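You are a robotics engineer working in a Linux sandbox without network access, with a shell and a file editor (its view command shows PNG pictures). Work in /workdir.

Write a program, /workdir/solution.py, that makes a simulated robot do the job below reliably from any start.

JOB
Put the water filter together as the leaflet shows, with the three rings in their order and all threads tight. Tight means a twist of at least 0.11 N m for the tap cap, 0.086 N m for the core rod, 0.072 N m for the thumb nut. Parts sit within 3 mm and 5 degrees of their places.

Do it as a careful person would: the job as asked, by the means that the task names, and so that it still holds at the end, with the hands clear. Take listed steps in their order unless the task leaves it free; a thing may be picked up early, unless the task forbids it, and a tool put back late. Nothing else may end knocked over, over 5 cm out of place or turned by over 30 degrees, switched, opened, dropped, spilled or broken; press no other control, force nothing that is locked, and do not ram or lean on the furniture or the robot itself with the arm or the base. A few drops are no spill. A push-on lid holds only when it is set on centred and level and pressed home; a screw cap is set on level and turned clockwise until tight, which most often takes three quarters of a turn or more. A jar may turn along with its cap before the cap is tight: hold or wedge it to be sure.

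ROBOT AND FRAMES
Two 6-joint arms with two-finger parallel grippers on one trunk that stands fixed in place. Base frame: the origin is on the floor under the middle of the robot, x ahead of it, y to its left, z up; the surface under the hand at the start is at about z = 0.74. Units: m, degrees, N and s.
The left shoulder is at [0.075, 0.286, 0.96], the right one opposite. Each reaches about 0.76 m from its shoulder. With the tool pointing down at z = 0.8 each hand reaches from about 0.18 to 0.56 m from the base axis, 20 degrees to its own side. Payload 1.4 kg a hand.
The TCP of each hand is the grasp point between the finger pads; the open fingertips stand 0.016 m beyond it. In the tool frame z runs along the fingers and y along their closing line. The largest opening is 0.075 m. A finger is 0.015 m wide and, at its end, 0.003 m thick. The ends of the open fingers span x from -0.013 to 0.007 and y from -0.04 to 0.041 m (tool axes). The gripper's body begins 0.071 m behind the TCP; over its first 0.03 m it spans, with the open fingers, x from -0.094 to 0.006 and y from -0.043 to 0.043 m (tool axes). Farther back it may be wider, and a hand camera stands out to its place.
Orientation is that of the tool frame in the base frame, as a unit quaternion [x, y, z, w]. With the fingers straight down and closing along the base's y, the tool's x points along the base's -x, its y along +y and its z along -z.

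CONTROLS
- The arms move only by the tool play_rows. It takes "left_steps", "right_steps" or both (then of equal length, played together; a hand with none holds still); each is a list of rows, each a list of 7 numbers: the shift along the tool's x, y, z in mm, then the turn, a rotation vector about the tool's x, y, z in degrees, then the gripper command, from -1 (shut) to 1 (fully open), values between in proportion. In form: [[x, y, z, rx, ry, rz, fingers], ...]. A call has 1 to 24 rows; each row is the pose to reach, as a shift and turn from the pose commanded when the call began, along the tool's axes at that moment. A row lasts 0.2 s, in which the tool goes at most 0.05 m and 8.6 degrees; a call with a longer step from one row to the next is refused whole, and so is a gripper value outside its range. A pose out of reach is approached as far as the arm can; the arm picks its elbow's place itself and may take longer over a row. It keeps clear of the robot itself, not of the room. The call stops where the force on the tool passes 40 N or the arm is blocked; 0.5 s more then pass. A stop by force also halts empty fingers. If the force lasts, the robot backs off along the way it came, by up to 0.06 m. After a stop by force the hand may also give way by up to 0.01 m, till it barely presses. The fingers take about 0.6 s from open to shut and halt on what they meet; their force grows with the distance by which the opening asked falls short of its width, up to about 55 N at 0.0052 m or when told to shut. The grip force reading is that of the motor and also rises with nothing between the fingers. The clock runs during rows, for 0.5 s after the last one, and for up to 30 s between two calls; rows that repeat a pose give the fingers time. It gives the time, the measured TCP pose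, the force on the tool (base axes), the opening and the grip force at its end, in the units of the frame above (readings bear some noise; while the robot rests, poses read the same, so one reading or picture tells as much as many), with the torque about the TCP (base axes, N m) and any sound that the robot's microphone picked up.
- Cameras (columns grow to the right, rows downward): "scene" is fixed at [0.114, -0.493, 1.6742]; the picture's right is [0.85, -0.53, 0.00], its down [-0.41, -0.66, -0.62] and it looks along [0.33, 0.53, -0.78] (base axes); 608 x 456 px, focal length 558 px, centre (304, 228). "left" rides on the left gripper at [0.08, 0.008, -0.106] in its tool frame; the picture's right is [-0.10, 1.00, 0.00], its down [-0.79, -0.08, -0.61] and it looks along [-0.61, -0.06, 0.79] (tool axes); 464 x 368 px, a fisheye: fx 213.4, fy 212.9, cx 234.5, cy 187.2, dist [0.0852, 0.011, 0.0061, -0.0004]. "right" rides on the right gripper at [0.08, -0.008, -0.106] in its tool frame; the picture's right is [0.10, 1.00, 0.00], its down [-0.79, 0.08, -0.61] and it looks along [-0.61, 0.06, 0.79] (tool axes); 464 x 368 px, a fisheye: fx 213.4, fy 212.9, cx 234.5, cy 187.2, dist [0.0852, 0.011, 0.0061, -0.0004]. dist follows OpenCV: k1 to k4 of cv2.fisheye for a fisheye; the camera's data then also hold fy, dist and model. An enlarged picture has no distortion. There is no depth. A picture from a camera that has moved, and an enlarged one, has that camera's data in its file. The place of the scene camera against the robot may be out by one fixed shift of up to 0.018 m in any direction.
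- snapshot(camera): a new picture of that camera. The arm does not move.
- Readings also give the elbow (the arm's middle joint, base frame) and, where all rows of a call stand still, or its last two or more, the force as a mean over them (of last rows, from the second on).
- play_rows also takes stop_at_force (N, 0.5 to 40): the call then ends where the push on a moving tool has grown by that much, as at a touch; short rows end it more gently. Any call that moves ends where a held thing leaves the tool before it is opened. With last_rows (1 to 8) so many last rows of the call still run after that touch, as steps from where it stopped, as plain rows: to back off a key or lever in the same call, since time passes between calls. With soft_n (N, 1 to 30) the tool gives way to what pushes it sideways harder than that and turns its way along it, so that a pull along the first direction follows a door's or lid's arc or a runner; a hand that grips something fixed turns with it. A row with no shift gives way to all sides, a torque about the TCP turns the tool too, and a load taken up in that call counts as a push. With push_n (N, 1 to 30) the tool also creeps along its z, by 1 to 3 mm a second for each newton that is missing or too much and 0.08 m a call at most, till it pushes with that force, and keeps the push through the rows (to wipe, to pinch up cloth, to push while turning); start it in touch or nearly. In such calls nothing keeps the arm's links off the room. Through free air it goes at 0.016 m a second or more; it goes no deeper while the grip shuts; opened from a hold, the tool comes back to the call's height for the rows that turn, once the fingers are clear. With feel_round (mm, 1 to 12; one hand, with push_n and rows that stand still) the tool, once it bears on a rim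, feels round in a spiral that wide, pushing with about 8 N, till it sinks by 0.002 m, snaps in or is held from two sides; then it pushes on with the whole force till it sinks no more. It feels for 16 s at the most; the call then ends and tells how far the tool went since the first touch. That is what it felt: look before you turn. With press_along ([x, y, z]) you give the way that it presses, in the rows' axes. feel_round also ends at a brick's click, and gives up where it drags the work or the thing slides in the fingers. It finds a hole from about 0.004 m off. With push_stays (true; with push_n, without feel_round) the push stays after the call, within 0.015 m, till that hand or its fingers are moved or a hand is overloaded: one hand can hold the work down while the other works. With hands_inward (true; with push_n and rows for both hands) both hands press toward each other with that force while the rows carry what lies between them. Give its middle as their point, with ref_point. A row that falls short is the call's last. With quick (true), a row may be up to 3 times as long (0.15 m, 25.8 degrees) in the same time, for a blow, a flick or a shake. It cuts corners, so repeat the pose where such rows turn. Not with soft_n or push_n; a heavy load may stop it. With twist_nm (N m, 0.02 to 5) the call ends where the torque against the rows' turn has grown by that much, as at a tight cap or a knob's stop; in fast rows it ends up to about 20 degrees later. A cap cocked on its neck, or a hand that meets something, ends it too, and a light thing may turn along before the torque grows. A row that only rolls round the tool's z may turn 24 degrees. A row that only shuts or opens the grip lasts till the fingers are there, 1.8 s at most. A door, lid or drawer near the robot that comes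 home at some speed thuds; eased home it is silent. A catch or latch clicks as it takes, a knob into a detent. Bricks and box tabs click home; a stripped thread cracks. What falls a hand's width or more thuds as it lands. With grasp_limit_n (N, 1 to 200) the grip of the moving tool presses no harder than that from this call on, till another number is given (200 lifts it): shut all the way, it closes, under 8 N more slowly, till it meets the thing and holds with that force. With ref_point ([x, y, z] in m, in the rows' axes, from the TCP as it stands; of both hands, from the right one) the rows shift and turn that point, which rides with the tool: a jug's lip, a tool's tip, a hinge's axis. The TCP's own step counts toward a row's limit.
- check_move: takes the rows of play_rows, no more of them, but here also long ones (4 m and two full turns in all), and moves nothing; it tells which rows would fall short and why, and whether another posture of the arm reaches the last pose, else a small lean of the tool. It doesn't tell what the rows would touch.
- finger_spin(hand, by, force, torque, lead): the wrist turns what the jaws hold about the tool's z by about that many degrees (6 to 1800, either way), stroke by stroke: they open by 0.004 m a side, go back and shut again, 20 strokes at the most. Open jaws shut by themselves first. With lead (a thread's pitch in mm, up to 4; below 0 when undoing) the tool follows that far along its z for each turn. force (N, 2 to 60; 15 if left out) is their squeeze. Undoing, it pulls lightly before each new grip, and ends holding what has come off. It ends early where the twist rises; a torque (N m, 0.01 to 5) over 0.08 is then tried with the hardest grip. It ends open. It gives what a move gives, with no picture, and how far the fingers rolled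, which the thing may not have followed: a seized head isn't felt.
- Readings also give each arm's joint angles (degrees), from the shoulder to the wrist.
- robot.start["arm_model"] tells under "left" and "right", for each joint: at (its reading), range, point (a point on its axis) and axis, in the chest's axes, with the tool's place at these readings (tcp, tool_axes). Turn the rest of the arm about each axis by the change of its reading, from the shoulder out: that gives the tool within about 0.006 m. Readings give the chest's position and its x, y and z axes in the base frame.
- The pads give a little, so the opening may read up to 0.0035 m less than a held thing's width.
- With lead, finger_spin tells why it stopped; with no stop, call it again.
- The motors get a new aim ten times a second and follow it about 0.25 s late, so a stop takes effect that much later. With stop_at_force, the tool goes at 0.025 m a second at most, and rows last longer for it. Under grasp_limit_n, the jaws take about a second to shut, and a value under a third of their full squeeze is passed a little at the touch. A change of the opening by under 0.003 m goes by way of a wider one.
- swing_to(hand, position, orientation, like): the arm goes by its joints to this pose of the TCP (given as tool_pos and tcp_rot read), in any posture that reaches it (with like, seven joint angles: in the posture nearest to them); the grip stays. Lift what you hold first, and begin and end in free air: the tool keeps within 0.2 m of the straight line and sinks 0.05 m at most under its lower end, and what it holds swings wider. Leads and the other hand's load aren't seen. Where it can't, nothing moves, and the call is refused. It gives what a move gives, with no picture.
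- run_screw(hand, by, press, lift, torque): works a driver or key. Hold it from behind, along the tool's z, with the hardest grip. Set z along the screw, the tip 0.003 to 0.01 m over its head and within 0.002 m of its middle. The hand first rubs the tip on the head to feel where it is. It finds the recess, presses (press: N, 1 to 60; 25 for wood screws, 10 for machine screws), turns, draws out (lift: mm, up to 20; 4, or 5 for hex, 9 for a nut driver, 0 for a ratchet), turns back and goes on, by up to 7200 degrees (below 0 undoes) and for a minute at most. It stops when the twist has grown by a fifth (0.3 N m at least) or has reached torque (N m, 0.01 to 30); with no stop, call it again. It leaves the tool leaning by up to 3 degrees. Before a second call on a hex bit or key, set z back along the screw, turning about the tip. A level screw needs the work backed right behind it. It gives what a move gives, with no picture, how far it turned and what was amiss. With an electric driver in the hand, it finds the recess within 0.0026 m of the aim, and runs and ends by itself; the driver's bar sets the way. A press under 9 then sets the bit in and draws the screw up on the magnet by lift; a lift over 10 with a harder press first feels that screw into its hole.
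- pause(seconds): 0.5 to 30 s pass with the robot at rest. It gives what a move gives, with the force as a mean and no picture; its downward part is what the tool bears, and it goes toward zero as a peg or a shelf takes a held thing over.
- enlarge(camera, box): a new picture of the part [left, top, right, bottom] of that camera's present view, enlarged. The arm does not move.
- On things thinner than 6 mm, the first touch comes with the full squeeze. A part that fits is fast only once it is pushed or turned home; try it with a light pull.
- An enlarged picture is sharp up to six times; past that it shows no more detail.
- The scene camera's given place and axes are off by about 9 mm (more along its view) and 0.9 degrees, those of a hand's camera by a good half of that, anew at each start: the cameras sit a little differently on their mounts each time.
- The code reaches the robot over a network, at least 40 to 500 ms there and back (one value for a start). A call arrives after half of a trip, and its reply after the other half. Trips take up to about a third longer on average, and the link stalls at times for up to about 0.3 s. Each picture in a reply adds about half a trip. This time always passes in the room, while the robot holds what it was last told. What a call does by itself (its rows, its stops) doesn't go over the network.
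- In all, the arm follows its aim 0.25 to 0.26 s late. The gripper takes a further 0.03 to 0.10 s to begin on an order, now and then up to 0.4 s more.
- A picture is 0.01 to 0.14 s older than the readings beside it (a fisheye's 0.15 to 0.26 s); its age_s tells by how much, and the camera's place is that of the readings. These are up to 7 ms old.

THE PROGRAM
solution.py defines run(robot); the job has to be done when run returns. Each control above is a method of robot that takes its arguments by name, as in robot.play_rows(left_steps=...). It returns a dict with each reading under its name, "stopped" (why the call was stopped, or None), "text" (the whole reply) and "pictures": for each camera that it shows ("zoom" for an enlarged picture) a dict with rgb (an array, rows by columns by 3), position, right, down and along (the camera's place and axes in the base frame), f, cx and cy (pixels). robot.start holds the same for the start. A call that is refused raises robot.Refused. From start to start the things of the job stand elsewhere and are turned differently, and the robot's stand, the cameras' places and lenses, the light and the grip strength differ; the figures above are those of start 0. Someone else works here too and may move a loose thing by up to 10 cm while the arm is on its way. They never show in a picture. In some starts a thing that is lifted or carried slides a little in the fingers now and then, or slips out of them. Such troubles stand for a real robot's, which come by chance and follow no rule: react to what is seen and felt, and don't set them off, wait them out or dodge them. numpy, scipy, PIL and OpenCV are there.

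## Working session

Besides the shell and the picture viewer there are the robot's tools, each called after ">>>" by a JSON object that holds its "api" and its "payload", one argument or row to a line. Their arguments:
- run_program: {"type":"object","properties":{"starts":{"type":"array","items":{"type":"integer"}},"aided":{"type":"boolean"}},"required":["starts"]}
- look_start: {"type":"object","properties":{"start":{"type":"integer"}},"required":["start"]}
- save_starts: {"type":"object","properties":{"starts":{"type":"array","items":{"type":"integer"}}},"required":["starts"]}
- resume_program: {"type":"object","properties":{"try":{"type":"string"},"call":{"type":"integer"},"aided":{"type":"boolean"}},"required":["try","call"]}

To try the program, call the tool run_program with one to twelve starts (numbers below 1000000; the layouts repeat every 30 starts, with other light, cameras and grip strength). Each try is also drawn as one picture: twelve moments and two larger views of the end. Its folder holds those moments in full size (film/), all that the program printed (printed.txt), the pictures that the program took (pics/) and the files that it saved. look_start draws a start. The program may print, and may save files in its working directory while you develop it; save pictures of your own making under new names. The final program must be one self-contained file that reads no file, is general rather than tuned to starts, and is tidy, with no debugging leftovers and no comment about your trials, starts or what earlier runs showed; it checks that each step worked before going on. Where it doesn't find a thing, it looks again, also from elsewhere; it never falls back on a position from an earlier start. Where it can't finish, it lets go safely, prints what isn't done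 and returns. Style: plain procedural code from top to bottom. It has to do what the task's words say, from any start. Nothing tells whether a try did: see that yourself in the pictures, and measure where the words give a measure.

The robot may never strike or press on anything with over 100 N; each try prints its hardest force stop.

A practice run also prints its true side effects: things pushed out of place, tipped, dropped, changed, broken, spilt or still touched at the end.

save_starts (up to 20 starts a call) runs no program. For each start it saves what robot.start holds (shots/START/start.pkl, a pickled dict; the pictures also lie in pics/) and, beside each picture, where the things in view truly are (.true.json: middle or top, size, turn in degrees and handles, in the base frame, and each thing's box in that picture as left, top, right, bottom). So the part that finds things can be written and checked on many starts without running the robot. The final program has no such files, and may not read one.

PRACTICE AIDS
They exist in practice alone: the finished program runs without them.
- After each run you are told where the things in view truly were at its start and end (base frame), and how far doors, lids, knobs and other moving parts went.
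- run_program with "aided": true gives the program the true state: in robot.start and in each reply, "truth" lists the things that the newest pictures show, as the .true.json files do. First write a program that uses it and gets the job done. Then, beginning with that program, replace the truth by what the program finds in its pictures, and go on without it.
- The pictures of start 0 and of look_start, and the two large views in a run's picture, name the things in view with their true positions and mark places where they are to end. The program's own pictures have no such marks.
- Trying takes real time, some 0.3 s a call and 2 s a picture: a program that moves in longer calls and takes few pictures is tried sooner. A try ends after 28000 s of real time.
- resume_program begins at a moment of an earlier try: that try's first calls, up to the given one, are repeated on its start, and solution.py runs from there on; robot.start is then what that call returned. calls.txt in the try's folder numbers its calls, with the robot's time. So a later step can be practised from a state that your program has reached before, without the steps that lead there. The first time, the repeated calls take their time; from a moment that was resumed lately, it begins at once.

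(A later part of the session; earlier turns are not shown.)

>>> {"api": "run_program", "payload": {
  "starts": [20,21,22,23,24,25,26,27,28,29],
  "aided": false
}}

```text
start 20: the program ran to its end; ended at 991 s after 825 calls; force stops 0; side effects: none; picture: runs/036_start20/film.png
truly, at the start (base frame, m): lower tank middle [0.539, 0.083, 0.823], turned 86.0 degrees; tap plunger middle [0.345, 0.029, 0.758], turned -67.0 degrees; filter deck middle [0.413, 0.27, 0.755], turned -91.0 degrees; gasket middle [0.588, -0.079, 0.748], turned -26.0 degrees; mineral ring middle [0.628, -0.348, 0.75], turned 168.0 degrees; sand ring middle [0.486, -0.303, 0.75], turned 165.0 degrees; carbon ring middle [0.364, -0.243, 0.754], turned 124.0 degrees; ceramic sleeve middle [0.37, -0.156, 0.776], turned -170.0 degrees; end plate middle [0.386, 0.456, 0.748], turned -139.0 degrees; upper tank middle [0.567, 0.423, 0.803], turned -91.0 degrees; filter lid middle [0.563, 0.267, 0.762], turned -91.0 degrees; tap cap middle [0.349, -0.333, 0.753], turned 2.0 degrees; core rod middle [0.585, -0.233, 0.787], turned 90.0 degrees; thumb nut middle [0.373, 0.121, 0.75], turned -136.0 degrees; green tray middle [0.49, 0.347, 0.746], turned -91.0 degrees
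truly, at the end (base frame, m): lower tank middle [0.381, 0.047, 0.823], turned -16.0 degrees; filter deck middle [0.388, 0.069, 0.88], turned -123.0 degrees; gasket middle [0.388, 0.069, 0.883], turned 1.0 degrees; ceramic sleeve middle [0.387, 0.07, 0.92], turned -152.0 degrees; end plate middle [0.388, 0.07, 0.957], turned -176.0 degrees; upper tank middle [0.388, 0.068, 0.938], turned -137.0 degrees; filter lid middle [0.388, 0.069, 1.008], turned -122.0 degrees; tap cap middle [0.358, -0.035, 0.815], turned 75.0 degrees; thumb nut middle [0.388, 0.069, 0.972], turned -153.0 degrees; green tray middle [0.49, 0.347, 0.746], turned -92.0 degrees; grey tray middle [0.485, -0.155, 0.746], turned -90.0 degrees

start 21: the program ran to its end; ended at 1089 s after 714 calls; force stops 0; side effects: none; picture: runs/036_start21/film.png
truly, at the start (base frame, m): lower tank middle [0.492, -0.125, 0.823], turned -97.0 degrees; tap plunger middle [0.347, -0.317, 0.762], turned -6.0 degrees; filter deck middle [0.37, 0.068, 0.755], turned -93.0 degrees; gasket middle [0.413, -0.581, 0.744], turned 22.0 degrees; mineral ring middle [0.513, -0.382, 0.754], turned -134.0 degrees; sand ring middle [0.392, -0.263, 0.754], turned -66.0 degrees; carbon ring middle [0.503, -0.294, 0.754], turned 92.0 degrees; ceramic sleeve middle [0.684, -0.39, 0.772], turned -161.0 degrees; end plate middle [0.358, 0.257, 0.748], turned 26.0 degrees; upper tank middle [0.528, 0.216, 0.803], turned -93.0 degrees; filter lid middle [0.52, 0.06, 0.762], turned -93.0 degrees; tap cap middle [0.302, -0.16, 0.753], turned 109.0 degrees; core rod middle [0.535, -0.433, 0.787], turned 90.0 degrees; thumb nut middle [0.619, -0.525, 0.75], turned 62.0 degrees; grey tray middle [0.435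, -0.355, 0.746], turned -90.0 degrees; green tray middle [0.449, 0.142, 0.746], turned -93.0 degrees
truly, at the end (base frame, m): lower tank middle [0.362, -0.153, 0.823], turned -12.0 degrees; filter deck middle [0.366, -0.13, 0.88], turned -114.0 degrees; gasket middle [0.365, -0.131, 0.883], turned 90.0 degrees; ceramic sleeve middle [0.365, -0.131, 0.92], turned -122.0 degrees; end plate middle [0.366, -0.13, 0.957], turned -6.0 degrees; upper tank middle [0.366, -0.129, 0.938], turned -140.0 degrees; filter lid middle [0.366, -0.129, 1.008], turned -113.0 degrees; tap cap middle [0.343, -0.236, 0.815], turned 126.0 degrees; thumb nut middle [0.367, -0.13, 0.972], turned 92.0 degrees; grey tray middle [0.435, -0.355, 0.746], turned -90.0 degrees; green tray middle [0.449, 0.142, 0.746], turned -93.0 degrees

start 22: the program ran to its end; ended at 1152 s after 783 calls; force stops 0; side effects: none; picture: runs/036_start22/film.png
truly, at the start (base frame, m): lower tank middle [0.541, -0.077, 0.823], turned -90.0 degrees; tap plunger middle [0.323, -0.07, 0.758], turned -89.0 degrees; filter deck middle [0.41, 0.117, 0.755], turned -90.0 degrees; gasket middle [0.385, -0.38, 0.748], turned -90.0 degrees; mineral ring middle [0.538, -0.392, 0.754], turned -166.0 degrees; sand ring middle [0.342, -0.468, 0.75], turned -49.0 degrees; carbon ring middle [0.383, -0.084, 0.75], turned 76.0 degrees; ceramic sleeve middle [0.603, -0.214, 0.776], turned -123.0 degrees; end plate middle [0.361, 0.267, 0.748], turned 169.0 degrees; upper tank middle [0.56, 0.273, 0.803], turned -90.0 degrees; filter lid middle [0.56, 0.117, 0.762], turned -90.0 degrees; tap cap middle [0.439, -0.289, 0.757], turned -30.0 degrees; core rod middle [0.585, -0.383, 0.787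], turned 90.0 degrees; thumb nut middle [0.543, -0.499, 0.75], turned 18.0 degrees; grey tray middle [0.485, -0.305, 0.746], turned -90.0 degrees; green tray middle [0.485, 0.195, 0.746], turned -90.0 degrees
truly, at the end (base frame, m): lower tank middle [0.408, -0.091, 0.823], turned -15.0 degrees; filter deck middle [0.413, -0.07, 0.88], turned -110.0 degrees; gasket middle [0.414, -0.069, 0.883], turned -32.0 degrees; ceramic sleeve middle [0.414, -0.069, 0.92], turned -103.0 degrees; end plate middle [0.415, -0.069, 0.957], turned 140.0 degrees; upper tank middle [0.414, -0.069, 0.938], turned -123.0 degrees; filter lid middle [0.414, -0.07, 1.008], turned -111.0 degrees; tap cap middle [0.385, -0.173, 0.815], turned 19.0 degrees; grey tray middle [0.485, -0.305, 0.746], turned -90.0 degrees; green tray middle [0.485, 0.195, 0.746], turned -90.0 degrees

start 23: the program ran to its end; ended at 926 s after 719 calls; force stops 0; side effects: none; picture: runs/036_start23/film.png
truly, at the start (base frame, m): lower tank middle [0.466, -0.024, 0.823], turned -82.0 degrees; tap plunger middle [0.382, -0.254, 0.762], turned -143.0 degrees; filter deck middle [0.354, 0.166, 0.755], turned -89.0 degrees; gasket middle [0.335, -0.33, 0.748], turned -90.0 degrees; mineral ring middle [0.379, -0.444, 0.75], turned -39.0 degrees; sand ring middle [0.444, -0.301, 0.754], turned 11.0 degrees; carbon ring middle [0.442, -0.228, 0.754], turned -5.0 degrees; ceramic sleeve middle [0.311, -0.011, 0.772], turned 99.0 degrees; end plate middle [0.369, 0.365, 0.748], turned -66.0 degrees; upper tank middle [0.503, 0.323, 0.803], turned -89.0 degrees; filter lid middle [0.504, 0.167, 0.762], turned -89.0 degrees; tap cap middle [0.545, -0.206, 0.757], turned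 1.0 degrees; core rod middle [0.535, -0.333, 0.787], turned 90.0 degrees; thumb nut middle [0.51, -0.454, 0.75], turned -153.0 degrees; grey tray middle [0.435, -0.255, 0.746], turned -90.0 degrees; green tray middle [0.428, 0.245, 0.746], turned -89.0 degrees
truly, at the end (base frame, m): lower tank middle [0.425, -0.054, 0.823], turned -19.0 degrees; filter deck middle [0.433, -0.032, 0.88], turned -112.0 degrees; gasket middle [0.433, -0.032, 0.883], turned -89.0 degrees; ceramic sleeve middle [0.432, -0.031, 0.92], turned 116.0 degrees; end plate middle [0.431, -0.032, 0.957], turned -162.0 degrees; upper tank middle [0.433, -0.032, 0.938], turned -134.0 degrees; filter lid middle [0.434, -0.033, 1.008], turned -110.0 degrees; tap cap middle [0.396, -0.134, 0.815], turned 40.0 degrees; thumb nut middle [0.432, -0.032, 0.972], turned -107.0 degrees; green tray middle [0.429, 0.245, 0.746], turned -89.0 degrees; grey tray middle [0.435, -0.255, 0.746], turned -90.0 degrees

start 24: the program ran to its end; ended at 1117 s after 761 calls; force stops 0; side effects: none; picture: runs/036_start24/film.png
truly, at the start (base frame, m): lower tank middle [0.436, -0.009, 0.823], turned -90.0 degrees; tap plunger middle [0.321, -0.216, 0.762], turned -146.0 degrees; filter deck middle [0.31, 0.167, 0.755], turned -90.0 degrees; gasket middle [0.393, -0.454, 0.744], turned -30.0 degrees; mineral ring middle [0.264, -0.32, 0.754], turned -57.0 degrees; sand ring middle [0.585, -0.259, 0.75], turned -26.0 degrees; carbon ring middle [0.435, -0.334, 0.754], turned 117.0 degrees; ceramic sleeve middle [0.475, -0.18, 0.776], turned -90.0 degrees; end plate middle [0.276, 0.347, 0.748], turned -6.0 degrees; upper tank middle [0.46, 0.323, 0.803], turned -90.0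 degrees; filter lid middle [0.468, 0.16, 0.762], turned -179.0 degrees; tap cap middle [0.267, 0.031, 0.753], turned -61.0 degrees; core rod middle [0.485, -0.333, 0.787], turned 90.0 degrees; thumb nut middle [0.503, -0.239, 0.754], turned -9.0 degrees; grey tray middle [0.385, -0.255, 0.746], turned -90.0 degrees; green tray middle [0.385, 0.245, 0.746], turned -90.0 degrees
truly, at the end (base frame, m): lower tank middle [0.399, 0.0, 0.823], turned -53.0 degrees; filter deck middle [0.418, 0.013, 0.88], turned -132.0 degrees; gasket middle [0.418, 0.012, 0.883], turned -12.0 degrees; ceramic sleeve middle [0.419, 0.013, 0.92], turned -109.0 degrees; end plate middle [0.418, 0.013, 0.957], turned -133.0 degrees; upper tank middle [0.419, 0.013, 0.938], turned -143.0 degrees; filter lid middle [0.42, 0.013, 1.008], turned 157.0 degrees; tap cap middle [0.331, -0.051, 0.815], turned -124.0 degrees; thumb nut middle [0.418, 0.014, 0.972], turned -23.0 degrees; grey tray middle [0.385, -0.255, 0.746], turned -90.0 degrees; green tray middle [0.388, 0.252, 0.746], turned -89.0 degrees

start 25: the program ran to its end; ended at 890 s after 773 calls; force stops 0; side effects: none; picture: runs/036_start25/film.png
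truly, at the start (base frame, m): lower tank middle [0.455, -0.017, 0.823], turned -95.0 degrees; tap plunger middle [0.306, -0.435, 0.758], turned 31.0 degrees; filter deck middle [0.338, 0.169, 0.755], turned -92.0 degrees; gasket middle [0.335, -0.33, 0.748], turned -90.0 degrees; mineral ring middle [0.364, -0.246, 0.754], turned -124.0 degrees; sand ring middle [0.41, -0.423, 0.75], turned -174.0 degrees; carbon ring middle [0.523, -0.162, 0.754], turned -34.0 degrees; ceramic sleeve middle [0.293, -0.012, 0.772], turned -136.0 degrees; end plate middle [0.365, 0.36, 0.748], turned 85.0 degrees; upper tank middle [0.493, 0.321, 0.803], turned -92.0 degrees; filter lid middle [0.488, 0.165, 0.762], turned -92.0 degrees; tap cap middle [0.658, -0.287, 0.753], turned -129.0 degrees; core rod middle [0.535, -0.333, 0.787], turned 90.0 degrees; thumb nut middle [0.609, -0.206, 0.75], turned 89.0 degrees; grey tray middle [0.435, -0.255, 0.746], turned -90.0 degrees; green tray middle [0.416, 0.245, 0.746], turned -92.0 degrees
truly, at the end (base frame, m): lower tank middle [0.401, -0.048, 0.823], turned -17.0 degrees; filter deck middle [0.408, -0.025, 0.88], turned -120.0 degrees; gasket middle [0.409, -0.025, 0.883], turned -13.0 degrees; ceramic sleeve middle [0.409, -0.026, 0.92], turned -116.0 degrees; end plate middle [0.408, -0.026, 0.957], turned 75.0 degrees; upper tank middle [0.407, -0.025, 0.938], turned -144.0 degrees; filter lid middle [0.408, -0.025, 1.008], turned -121.0 degrees; tap cap middle [0.375, -0.129, 0.815], turned -78.0 degrees; thumb nut middle [0.408, -0.026, 0.972], turned 117.0 degrees; grey tray middle [0.435, -0.255, 0.746], turned -90.0 degrees; green tray middle [0.416, 0.244, 0.746], turned -92.0 degrees

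start 26: the program ran to its end; ended at 1171 s after 845 calls; force stops 0; side effects: none; picture: runs/036_start26/film.png
truly, at the start (base frame, m): lower tank middle [0.529, -0.014, 0.823], turned -93.0 degrees; tap plunger middle [0.317, -0.074, 0.758], turned 37.0 degrees; filter deck middle [0.41, 0.167, 0.755], turned -90.0 degrees; gasket middle [0.646, -0.455, 0.744], turned 143.0 degrees; mineral ring middle [0.309, -0.245, 0.75], turned -174.0 degrees; sand ring middle [0.37, -0.041, 0.75], turned -68.0 degrees; carbon ring middle [0.461, -0.164, 0.754], turned 75.0 degrees; ceramic sleeve middle [0.513, -0.278, 0.776], turned 88.0 degrees; end plate middle [0.382, 0.355, 0.748], turned 53.0 degrees; upper tank middle [0.56, 0.323, 0.803], turned -90.0 degrees; filter lid middle [0.56, 0.167, 0.762], turned -90.0 degrees; tap cap middle [0.407, -0.417, 0.753], turned -101.0 degrees; core rod middle [0.585, -0.333, 0.787], turned 90.0 degrees; thumb nut middle [0.689, -0.289, 0.75], turned 140.0 degrees; grey tray middle [0.485, -0.255, 0.746], turned -90.0 degrees; green tray middle [0.485, 0.245, 0.746], turned -90.0 degrees
truly, at the end (base frame, m): lower tank middle [0.389, -0.048, 0.823], turned -14.0 degrees; filter deck middle [0.394, -0.026, 0.88], turned -121.0 degrees; gasket middle [0.393, -0.026, 0.883], turned -158.0 degrees; ceramic sleeve middle [0.394, -0.027, 0.92], turned 127.0 degrees; end plate middle [0.394, -0.026, 0.957], turned -3.0 degrees; upper tank middle [0.393, -0.026, 0.938], turned -155.0 degrees; filter lid middle [0.392, -0.027, 1.008], turned -118.0 degrees; tap cap middle [0.368, -0.13, 0.815], turned -24.0 degrees; grey tray middle [0.485, -0.255, 0.746], turned -90.0 degrees; green tray middle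 [0.485, 0.245, 0.746], turned -90.0 degrees

start 27: the program ran to its end; ended at 855 s after 681 calls; force stops 0; side effects: none; picture: runs/036_start27/film.png
truly, at the start (base frame, m): lower tank middle [0.441, -0.07, 0.823], turned -84.0 degrees; tap plunger middle [0.304, -0.063, 0.758], turned -113.0 degrees; filter deck middle [0.346, 0.12, 0.755], turned -91.0 degrees; gasket middle [0.339, -0.329, 0.748], turned 38.0 degrees; mineral ring middle [0.35, -0.214, 0.754], turned -147.0 degrees; sand ring middle [0.613, -0.363, 0.75], turned 148.0 degrees; carbon ring middle [0.384, -0.501, 0.75], turned 100.0 degrees; ceramic sleeve middle [0.433, -0.321, 0.776], turned -23.0 degrees; end plate middle [0.361, 0.306, 0.748], turned -134.0 degrees; upper tank middle [0.5, 0.272, 0.803], turned -91.0 degrees; filter lid middle [0.496, 0.116, 0.762], turned -91.0 degrees; tap cap middle [0.278, -0.472, 0.753], turned -9.0 degrees; core rod middle [0.535, -0.383, 0.787], turned 90.0 degrees; thumb nut middle [0.412, -0.22, 0.754], turned -84.0 degrees; grey tray middle [0.435, -0.305, 0.746], turned -90.0 degrees; green tray middle [0.423, 0.196, 0.746], turned -91.0 degrees
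truly, at the end (base frame, m): lower tank middle [0.404, -0.083, 0.823], turned -11.0 degrees; filter deck middle [0.408, -0.06, 0.88], turned -102.0 degrees; gasket middle [0.407, -0.06, 0.883], turned 87.0 degrees; ceramic sleeve middle [0.408, -0.061, 0.92], turned 16.0 degrees; end plate middle [0.408, -0.061, 0.957], turned -175.0 degrees; upper tank middle [0.407, -0.059, 0.938], turned -146.0 degrees; filter lid middle [0.408, -0.059, 1.008], turned -121.0 degrees; tap cap middle [0.387, -0.167, 0.815], turned 117.0 degrees; grey tray middle [0.435, -0.305, 0.746], turned -90.0 degrees; green tray middle [0.423, 0.196, 0.746], turned -91.0 degrees

start 28: the program ran to its end; ended at 1018 s after 746 calls; force stops 0; side effects: none; picture: runs/036_start28/film.png
truly, at the start (base frame, m): lower tank middle [0.5, -0.069, 0.823], turned 96.0 degrees; tap plunger middle [0.335, -0.068, 0.758], turned -129.0 degrees; filter deck middle [0.36, 0.117, 0.755], turned -90.0 degrees; gasket middle [0.388, -0.337, 0.748], turned -91.0 degrees; mineral ring middle [0.481, -0.37, 0.754], turned -75.0 degrees; sand ring middle [0.251, -0.187, 0.75], turned 169.0 degrees; carbon ring middle [0.417, -0.465, 0.75], turned 22.0 degrees; ceramic sleeve middle [0.476, -0.235, 0.776], turned -179.0 degrees; end plate middle [0.311, 0.244, 0.748], turned -167.0 degrees; upper tank middle [0.51, 0.273, 0.803], turned -90.0 degrees; filter lid middle [0.51, 0.117, 0.762], turned -90.0 degrees; tap cap middle [0.475, -0.309, 0.757], turned -21.0 degrees; core rod middle [0.535, -0.383, 0.787], turned 90.0 degrees; thumb nut middle [0.318, -0.115, 0.75], turned -6.0 degrees; grey tray middle [0.435, -0.305, 0.746], turned -90.0 degrees; green tray middle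 [0.435, 0.195, 0.746], turned -90.0 degrees
truly, at the end (base frame, m): lower tank middle [0.43, -0.099, 0.823], turned -16.0 degrees; filter deck middle [0.436, -0.077, 0.88], turned -99.0 degrees; gasket middle [0.435, -0.077, 0.883], turned -50.0 degrees; ceramic sleeve middle [0.435, -0.077, 0.92], turned -159.0 degrees; end plate middle [0.436, -0.076, 0.957], turned -162.0 degrees; upper tank middle [0.435, -0.076, 0.938], turned -127.0 degrees; filter lid middle [0.435, -0.077, 1.008], turned -115.0 degrees; tap cap middle [0.407, -0.18, 0.815], turned 33.0 degrees; thumb nut middle [0.436, -0.077, 0.972], turned -28.0 degrees; grey tray middle [0.435, -0.305, 0.746], turned -90.0 degrees; green tray middle [0.435, 0.195, 0.746], turned -90.0 degrees

start 29: the program ran to its end; ended at 1103 s after 781 calls; force stops 0; side effects: none; picture: runs/036_start29/film.png
truly, at the start (base frame, m): lower tank middle [0.479, 0.059, 0.823], turned -90.0 degrees; tap plunger middle [0.264, 0.048, 0.758], turned 54.0 degrees; filter deck middle [0.36, 0.267, 0.755], turned -90.0 degrees; gasket middle [0.339, -0.329, 0.744], turned -73.0 degrees; mineral ring middle [0.338, 0.121, 0.75], turned -88.0 degrees; sand ring middle [0.453, -0.236, 0.754], turned 159.0 degrees; carbon ring middle [0.417, -0.14, 0.754], turned -127.0 degrees; ceramic sleeve middle [0.328, -0.152, 0.776], turned 177.0 degrees; end plate middle [0.325, 0.409, 0.748], turned 56.0 degrees; upper tank middle [0.51, 0.423, 0.803], turned -90.0 degrees; filter lid middle [0.51, 0.267, 0.762], turned -90.0 degrees; tap cap middle [0.316, -0.003, 0.753], turned -9.0 degrees; core rod middle [0.535, -0.233, 0.787], turned 90.0 degrees; thumb nut middle [0.447, -0.059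, 0.754], turned -136.0 degrees; grey tray middle [0.435, -0.155, 0.746], turned -90.0 degrees; green tray middle [0.435, 0.345, 0.746], turned -90.0 degrees
truly, at the end (base frame, m): lower tank middle [0.383, 0.051, 0.823], turned -23.0 degrees; filter deck middle [0.391, 0.072, 0.88], turned -124.0 degrees; gasket middle [0.391, 0.072, 0.883], turned -28.0 degrees; ceramic sleeve middle [0.39, 0.073, 0.92], turned -156.0 degrees; end plate middle [0.391, 0.073, 0.957], turned 13.0 degrees; upper tank middle [0.39, 0.072, 0.938], turned -137.0 degrees; filter lid middle [0.391, 0.072, 1.008], turned -120.0 degrees; tap cap middle [0.349, -0.027, 0.815], turned -2.0 degrees; thumb nut middle [0.392, 0.073, 0.972], turned -162.0 degrees; green tray middle [0.435, 0.345, 0.746], turned -90.0 degrees; grey tray middle [0.435, -0.155, 0.746], turned -90.0 degrees
```

```bash
cd /workdir; cmp solution.py final_v1.py && echo same; ls runs | tail -15; ls runs/036_start22; ls runs/036_start22/film; ls runs/036_start22/pics | tail -20; tail -20 runs/036_start22/calls.txt
```

```text
same
035_start349
035_start360
035_start362
035_start363
035_start375
036_start20
036_start21
036_start22
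036_start23
036_start24
036_start25
036_start26
036_start27
036_start28
036_start29
calls.txt
film
film.png
pics
printed.txt
solution.py
00_0s.png
01_37s.png
02_101s.png
03_147s.png
04_209s.png
05_292s.png
06_361s.png
07_499s.png
08_683s.png
09_842s.png
10_989s.png
11_1152s.png
811_zoom.json
811_zoom.png
818_left.json
818_left.png
819_left.json
819_left.png
820_zoom.json
820_zoom.png
823_left.json
823_left.png
824_left.json
824_left.png
825_zoom.json
825_zoom.png
835_left.json
835_left.png
836_left.json
836_left.png
837_zoom.json
837_zoom.png
764 1129.3 s snapshot
765 1129.7 s enlarge
766 1131.2 s play_rows
767 1132.3 s play_rows
768 1132.6 s snapshot
769 1133.0 s snapshot
770 1133.4 s enlarge
771 1135.7 s play_rows
772 1136.7 s play_rows
773 1137.8 s play_rows
774 1138.8 s play_rows
775 1140.2 s play_rows
776 1141.5 s play_rows
777 1143.1 s play_rows
778 1144.5 s play_rows
779 1146.4 s play_rows
780 1146.7 s snapshot
781 1147.2 s snapshot
782 1147.6 s enlarge
783 1151.7 s play_rows
```

View /workdir/runs/036_start22/film.png

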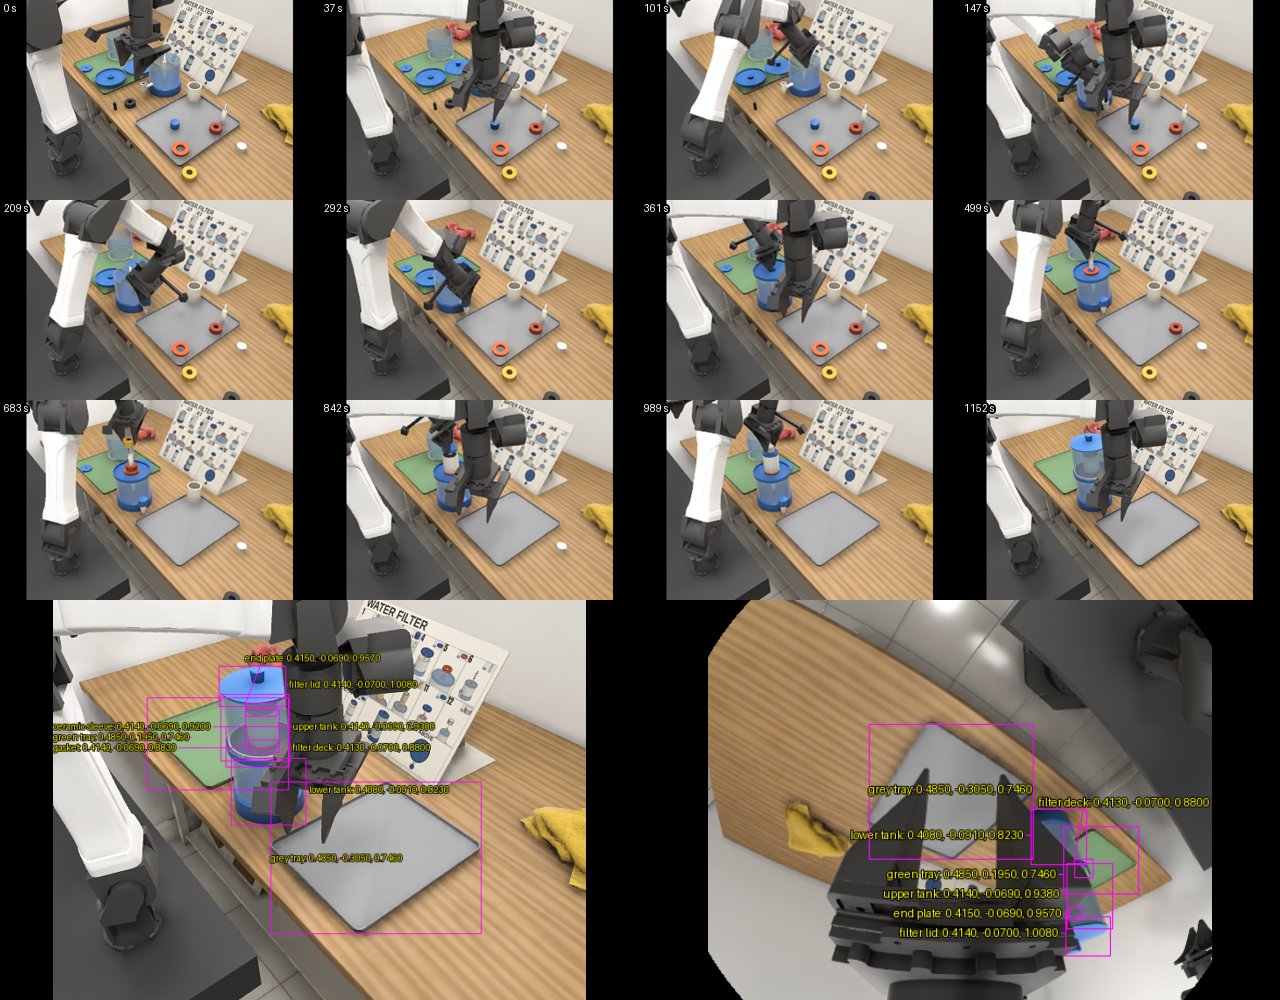

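```bash
cd /workdir; for s in 20 21 22 23 24 25 26 27 28 29; do echo "== $s: calls $(wc -l < runs/036_start$s/calls.txt), last: $(tail -1 runs/036_start$s/calls.txt), pics $(ls runs/036_start$s/pics/*.png | wc -l), printed: $(wc -c < runs/036_start$s/printed.txt)"; awk '{print $4}' runs/036_start$s/calls.txt | sort | uniq -c | tr '\n' ' '; echo; awk 'NF>4' runs/036_start$s/calls.txt | head; done; ls tools; grep -n "^def " solution.py | sed -n 1,200p
```

```text
== 20: calls 825, last: 825 990.8 s play_rows, pics 326, printed: 0
    133 enlarge     502 play_rows     190 snapshot 
== 21: calls 714, last: 714 1088.6 s play_rows, pics 282, printed: 0
    123 enlarge     435 play_rows     156 snapshot 
== 22: calls 783, last: 783 1151.7 s play_rows, pics 314, printed: 0
    132 enlarge     472 play_rows     179 snapshot 
== 23: calls 719, last: 719 926.1 s play_rows, pics 264, printed: 0
    123 enlarge     458 play_rows     138 snapshot 
== 24: calls 761, last: 761 1117.1 s play_rows, pics 313, printed: 0
    126 enlarge     451 play_rows     184 snapshot 
== 25: calls 773, last: 773 890.3 s play_rows, pics 324, printed: 0
    124 enlarge     452 play_rows     197 snapshot 
== 26: calls 845, last: 845 1171.0 s play_rows, pics 360, printed: 0
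    149 enlarge     486 play_rows     208 snapshot       2 swing_to 
== 27: calls 681, last: 681 854.5 s play_rows, pics 297, printed: 0
    117 enlarge     387 play_rows     177 snapshot 
== 28: calls 746, last: 746 1018.0 s play_rows, pics 287, printed: 0
    124 enlarge     462 play_rows     160 snapshot 
== 29: calls 781, last: 781 1102.9 s play_rows, pics 301, printed: 0
    123 enlarge     483 play_rows     175 snapshot 
bias.py
build.py
bundle.py
cal0.py
cal1.py
cal2.py
cal3.py
cal4.py
cal5.py
cal6.py
cal7.py
cal8.py
col.py
colours.py
dev.py
final.py
fing.py
k2.py
kin.py
lay.py
leaf.py
lib0.py
lib1.py
margins.py
mock.py
mont.py
moved.py
pecks.py
rand.sh
rand_sum.sh
refine.py
seg.sh
show.py
slides.py
slips.py
stats.py
stiff.py
strokes.py
sub.py
t_assign.py
t_bore.py
t_bore2.py
t_cap.py
t_drift.py
t_flip.py
t_flip2.py
t_hand.py
t_hand2.py
t_head.py
t_head2.py
t_lie.py
t_lost.py
t_map.py
t_map2.py
t_map3.py
t_margin.py
t_plan.py
t_sec.py
t_see.py
t_see2.py
t_sits.py
t_sits_sum.py
t_stage.py
t_tap.py
t_up.py
t_up2.py
t_way.py
t_way2.py
t_zone.py
tail.sh
tanks.py
tight.py
122:def unit(v):
126:def pose(R=np.eye(3), p=0 * X):
132:def shift(p):
136:def turn(v):
142:def about(axis, angle):
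146:def turn_of(T):
151:def place(T):
155:def inverse(T):
159:def apply(T, points):
163:def heading(v):
167:def lean(T):
171:def pitch_of(T):
176:def on_table(T):
180:def at_rest(T):
188:def fallen(T):
192:def stands(T):
197:def swung(start, end):
202:def links(q):
211:def solve_arm(T, straightest=0):
229:def joint_room(q):
233:def arm_base(hand, error):
238:def tool_at(hand, q=None, error=None):
245:def camera_at(hand, q=None, error=None):
250:def joints_for(hand, T):
257:def as_view(picture):
266:def project(view, points):
276:def sample(image, uv):
282:def shown(view, uv):
288:def model_of(name):
296:def seat_of(name):
301:def corners(model, count=8):
306:def extent(model):
313:def hidden(model, points, eye):
341:def covered(view, points, covers):
349:def outline(model, eye, angle):
375:def model_edges(view, model, T, covers=(), spacing=5.0):
384:def edges_near(view, uv, normals, reach):
399:def fit(views, model, T, loose, widths=(5, 3, 2, 1.2, 0.8), covers=()):
433:def edge_field(rgb, valid):
442:def edge_match(field, uv, normals):
452:def search(view, model, T, reach, depths=(0,), covers=(), sideways=np.inf):
477:def search_table(view, model, T, reach, covers=()):
492:def likeness(rgb, colour):
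505:def colour_share(view, name, T, covers=()):
521:def table_grid(cell):
526:def rim_match(view, grid, name, r, z, across):
553:def evidence(views, grid, name, rims, across=None):
569:def peaks(score, grid, count, apart):
578:def spots(views, name, count):
585:def waist(name):
590:def end_for_end(name, T):
594:def nearness(name, points):
600:def lying_spots(views, name, count):
614:def tap_way(views, T):
630:def tap_score(views, T, covers=()):
636:def pale_top(view, name, T):
643:def candidates(views, name, starts, loose, widths=(2, 1.4, 1, 0.7)):
657:def standing(views, name):
661:def lying(views, name):
669:def right_way_round(views, name, T):
682:def note_sighting(view, name, T, cov):
696:def calibrate(scales=(4, 3)):
727:def turn_to_upright(T):
732:def forget_sightings():
737:def others(*names):
743:def note_all(views):
757:def overlap(name, T, other):
763:def assign(found, least=0.3):
771:def find_stray(views, name, least):
779:def radius(name):
783:def map_table(views):
802:def map_ground(views):
820:def carried_on(image, known):
825:def ground(points):
829:def fill_hull(image, uv):
833:def hand_mask(view, gap):
850:def hand_balls(gap):
862:def part_balls(name, T):
872:def gap_to(model, T, centres, radii):
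888:def ball_centres(q, balls):
895:def gap_to_body(hand, centres):
901:def clearance(hand, q, gap, obstacles, other_tool, load=None):
919:def other_hand(hand):
923:def note_joints(hand, T):
929:def read_pose(reply, hand):
933:def note_reply(reply):
940:def play(hand, aims, gaps=None, **options):
959:def follow(hand, aims, gaps=None):
967:def holds(hand, name):
971:def paced(way, mm, degrees, ease=0):
982:def raised(hand, q, level):
990:def detours(hand, q, scene):
999:def ways_between(hand, start, goal, scene):
1011:def find_way(hand, goal, gap):
1031:def travel(hand, T, gap=None):
1045:def renew_aim(hand):
1055:def between(start, end, mm=5.0, degrees=4.0):
1064:def aims_for(hand, poses, press=0.0):
1076:def slide(hand, poses, press=0.0):
1080:def creep(hand, goal, tolerance, tries=4):
1095:def look(hand, points=None, box=None):
1118:def around(name, T, margin):
1124:def find_fingers(hand):
1143:def balance_colours(hand):
1152:def stance(hand, x, y, z, yaw, pitch):
1158:def home(hand):
1162:def rest(hand):
1168:def set_up(robot):
1184:def look_round(hand):
1197:def survey():
1219:def grip(name, pitch, side=1):
1225:def height(name):
1229:def hover(name):
1234:def merit(hand, poses, lift, gap, obstacles, margin=1):
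1246:def blind(hand, poses, target, obstacles):
1253:def shunned(poses, step):
1258:def from_rim(T, poses, gap):
1264:def from_tank(poses, gap):
1271:def tops_rim(name, T):
1276:def pick_merit(hand, name, T, grips, gap):
1291:def swing_room(hand, name, grips):
1298:def fit_merit(hand, name, grips):
1313:def choose_grip(name, goal_merit):
1332:def sight(hand, name):
1353:def shut(hand, name, T, held):
1364:def rise(hand, mm):
1369:def take(name, hand, gap, held):
1392:def unload(hand):
1400:def let_go(hand):
1407:def from_seat(name, point):
1412:def lift_clear(hand):
1420:def held_pose(hand):
1424:def carry_tank(site):
1449:def free_spot(name, hand, keep_out, ahead=280):
1463:def put_down(hand, name, goal):
1473:def set_down(hand, name, spot):
1483:def grounded(name, T):
1489:def empty(hand):
1501:def park(name, keep_out):
1513:def choose_turn(name, gap):
1537:def stand_up(name):
1556:def tank_way(site):
1561:def in_the_way(site):
1572:def choose_site():
1587:def hemmed_in(site):
1600:def place_tank():
1613:def fit_tank(views, T, covers):
1619:def fit_tap(views, T, covers):
1632:def tank_in(views, covers=()):
1651:def see_tank(views, covers=()):
1659:def off_centre(hand, name, T):
1665:def see_in_hand(view, hand, name):
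1681:def line_up(hand, name):
1693:def upright_hold(hand, tank):
1699:def off_seat(hand, name, tank):
1704:def over_seat(hand, name, tank, level):
1709:def lower(hand, name, tank, level, mm):
1716:def skid(hand):
1725:def enter(hand, name, mouth, bottom):
1741:def circling(T, width):
1746:def bring(hand, name):
1764:def insert(hand, name):
1781:def thread_left(name):
1787:def on_thread(name, tank):
1791:def see_on_tank(hand, name):
1798:def yaw_of(hand):
1802:def room_to_turn(hand, name, way, given=0):
1811:def room_ahead(hand, name, way, given=0):
1815:def regrip(hand, name, way):
1833:def stroke(hand, name, angle, press, **options):
1847:def wind(hand, name, angle, press, **options):
1862:def stays_on(hand, name):
1874:def start_thread(hand, name):
1884:def bite(hand, name):
1897:def screw(hand, name):
1914:def unscrew(hand, name):
1923:def sits(hand, name):
1940:def stand_back(hand):
1948:def pick_up(name):
1964:def put_on(name):
1985:def find_again(name):
2005:def recover():
2025:def persist(step, *what):
2038:def withdraw(hand):
2049:def run(robot):
```

```bash
cd /workdir; sed -n '/^def run/,$p' solution.py; sed -n 1,110p solution.py
```

```text
def run(robot):
    set_up(robot)
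    try:
        persist(survey)
        persist(place_tank)
        for name in list(PART)[1:]:
            persist(put_on, name)
    except (RuntimeError, robot.Refused) as trouble:
        print("Stopped because " + str(trouble) + ". Not fitted:", ", ".join(list(PART)[1 + len(job["fitted"]):]))
    for hand in HANDS:
        withdraw(hand)
"""Put the water filter together.

Lengths are in mm and angles in degrees; a pose is a 4 x 4 matrix. Every part is round, so it is found by laying
the edges of its half section over the hand cameras' pictures. The same sightings calibrate the two arms.
"""
import cv2
import numpy as np
from scipy.spatial.transform import Rotation

X, Y, Z = np.eye(3)
HANDS = ("left", "right")
TABLE = 740.0

# Half sections as (radius, height) above the part's underside.
RING = [(8.7, 0.65), (21.85, 0.65), (22.15, 18.9), (21, 20.1), (9.6, 20.1), (8.7, 18.9), (8.7, 0.65)]
SECTION = {
    "tank": [(0, 0), (72, 0), (70, 35), (66, 39), (8, 39), (8, 129), (4, 129), (4, 165.4), (3, 167), (0, 167)],
    "tank wall": [(65, 39), (65, 135), (62.5, 135)],
    "tap": [(0, 22), (4.8, 22), (10.5, 39), (10.5, 70), (7.5, 70), (6.5, 68.5), (6.5, 45), (0, 45)],
    "plunger": [(0, 0), (3.7, 0), (5.96, 3), (6, 34.65), (5.15, 35.85), (0, 35.85)],
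    "cap": [(0, 0), (12, 0), (16.15, 0), (16.15, 25.2), (0, 27)],
    "deck": [(4.5, 0), (60, 0), (61, 5.9), (69.5, 5.9), (69.5, 17.9), (67.2, 17.9), (65.9, 9.8), (14.2, 9.8),
             (14.2, 20.4), (13, 21.9), (4.4, 21.9), (4.5, 0)],
    "gasket": [(14.75, 0), (28, 0), (28.05, 9.1), (14.6, 9.1), (14.75, 0)],
    "rod": [(0, 0), (8.06, 0), (8.1, 62.7), (6.5, 63), (3.85, 63), (3.7, 84), (3, 86), (0, 86)],
    "red ring": RING, "yellow ring": RING,
    "black ring": [(8.7, 0.2), (22, 0.2), (22.35, 18.4), (21.2, 19.6), (9.7, 19.6), (8.7, 18.4), (8.7, 0.2)],
    "sleeve": [(22.8, 1.5), (28.4, 0), (28.25, 65.5), (23.95, 65.5), (23, 64), (22.8, 1.5)],
    "plate": [(5.4, 0), (28.1, 0), (28.15, 9.15), (5.55, 9.15), (5.4, 0)],
    "nut": [(0, 0), (5.35, 0), (15.05, 0), (15.05, 18.35), (0, 20)],
    "upper tank": [(62, 0), (64.5, 0), (65, 12), (62, 12), (62, 0)],
    "upper wall": [(65, 12), (65, 118), (62.6, 118)],
    "lid": [(0, 0), (60, 0), (61, 6), (67, 6), (67, 10), (11, 15), (13, 35), (11, 37), (0, 37)],
}
CLEAR = ("tank wall", "upper wall")
# Parts that are spotted by their upright sides, as darker or lighter than what lies beside them.
SLIM = {"plunger": -1, "rod": 1}
# Parts that can fall over and be stood up again: those whose two ends differ, and all of them.
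ONE_WAY = ("plunger", "cap", "rod", "nut")
TIPPY = ONE_WAY + ("red ring", "yellow ring", "black ring", "sleeve")
TAP = np.array([107.7, 0, 0])
ON_TAP = ("plunger", "cap")
PIECES = {"tank": [("tank wall", 0 * X), ("tap", TAP)], "upper tank": [("upper wall", 0 * X)]}

# In the leaflet's order. rims: circles (radius, height) by which the part is spotted; tips: height of the
# fingertips on it; width: what they close on; seat: height of its underside in the finished filter; meets: the
# heights of its underside at which it has to find its way over or into something; force: of the grip, in N;
# wall: its radius, where the fingers take the part by its wall.
PART = {
    "tank": dict(colour="blue", rims=[(70, 35), (65, 135)], tips=110, width=17, seat=0, meets=[], force=40),
    "plunger": dict(colour="black", rims=[(6, 5), (6, 18), (6, 32)], tips=27, width=12, seat=46, meets=[70]),
    "cap": dict(colour="blue", rims=[(16, 1), (16, 25)], tips=15, width=32, seat=62, meets=[82, 70], force=30),
    "deck": dict(colour="blue", rims=[(69.5, 18)], tips=13.5, width=28, seat=129, meets=[167]),
    "gasket": dict(colour="orange", rims=[(28, 9)], tips=3, width=56, seat=139, meets=[167, 151]),
    "rod": dict(colour="white", rims=[(8, 42), (8, 58), (3.5, 85)], tips=44, width=16, seat=151, meets=[167], force=45),
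    "red ring": dict(colour="red", rims=[(22, 19)], tips=6, width=44, seat=151, meets=[237, 214]),
    "yellow ring": dict(colour="yellow", rims=[(22, 19)], tips=6, width=44, seat=171, meets=[237, 214]),
    "black ring": dict(colour="black", rims=[(22, 19)], tips=6, width=44, seat=191, meets=[237, 214]),
    "sleeve": dict(colour="white", rims=[(28, 65)], tips=46, width=56, seat=148, meets=[237, 211]),
    "plate": dict(colour="blue", rims=[(28, 9)], tips=3, width=56, seat=213, meets=[237]),
    "nut": dict(colour="white", rims=[(15, 18)], tips=7, width=30, seat=222, meets=[237], force=28),
    "upper tank": dict(colour=None, rims=[(64, 12), (64, 118)], tips=100, width=3.5, seat=139, meets=[245, 147],
                       force=45, wall=63.8),
    "lid": dict(colour="blue", rims=[(67, 10)], tips=20, width=26, seat=250, meets=[257]),
}

# The threads: the twist that is tight (N m), the pitch, and the turn from the first touch to the stop.
THREAD = {"cap": (0.11, 2.0, 1080), "rod": (0.086, 1.25, 2160), "nut": (0.072, 1.25, 2160)}
# What the joints' friction alone adds to the reading of a twist.
IDLE_TWIST = 0.1

# Ranges of hue, saturation and value; a second set tells how the colour looks when overexposed.
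COLOUR = {
    "blue": [[(203, 232), (0.33, 1), (0.1, 1)]],
    "red": [[(-5, 12), (0.42, 1), (0.2, 1)]],
    "orange": [[(11, 21), (0.55, 1), (0.25, 1)], [(16, 29), (0.28, 1), (0.93, 1)]],
    "yellow": [[(39, 58), (0.48, 1), (0.25, 1)], [(51, 82), (0.16, 1), (0.93, 1)]],
    "black": [[(0, 360), (0, 0.4), (0, 0.47)]],
    "white": [[(0, 360), (0, 0.2), (0.45, 1)]],
    "wood": [[(20, 42), (0.24, 0.56), (0.2, 1)], [(30, 52), (0.2, 0.5), (0.93, 1)]],
    None: [[(0, 360), (0, 1), (0, 1)]],
}

# Where the right hand looks at the table from: x, y, height, yaw and pitch. It rests at the last one.
VIEWPOINTS = [(330, -120, 270, 50, 5), (480, -170, 270, 0, 25), (330, -230, 250, -30, 0),
              (510, -420, 240, 25, 22), (270, -420, 270, 30, 5)]

# Joint limits, the lag that friction leaves in each joint, and the play between each motor and its link.
LOWEST = np.array([-140, -85, 30, -87, -87, -117])
HIGHEST = np.array([140, 117, 172, 87, 87, 117])
LAG = np.array([0.28, 0.55, 0.5, 0.35, 0.33, 0.3])
PLAY = np.array([0.15, 0.05, 0.04, 0.05, 0.08, 0.07])
# Stiffness of the joints, from N m a radian to N mm a square degree.
STIFFNESS = np.array([80, 80, 80, 40, 10, 10]) * 1000 * np.radians(1) ** 2
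# The soft wrist gives under the hand's weight, much as if the tool were set back by this.
SAG = -6.5 * Z
# The upper front edge (x, z) of the platform that the arms stand on, and the radius and top of an arm's post.
PLATFORM = np.array([162, 855])
POST = np.array([76, 45])

# The middle of the fingers' ends, and a finger's outline from its front root round the tip to its back (tool frame).
TIP = np.array([1.0, 0, 16])
FINGER = np.array([[13, 22, -60], [9, 6.3, -16.7], [6.9, 1.7, 13.6], [4.7, 0, 16], [-8.5, 0, 14.8], [-45, 0.9, -33]])
WIDE_OPEN = 75.0

# The stretch of table within the arms' reach, as its two corners.
FIELD = np.array([[150, -720], [800, 720]])
# How high above a tray's floor the fingertips are clear of its rim.
RIM = 12
```

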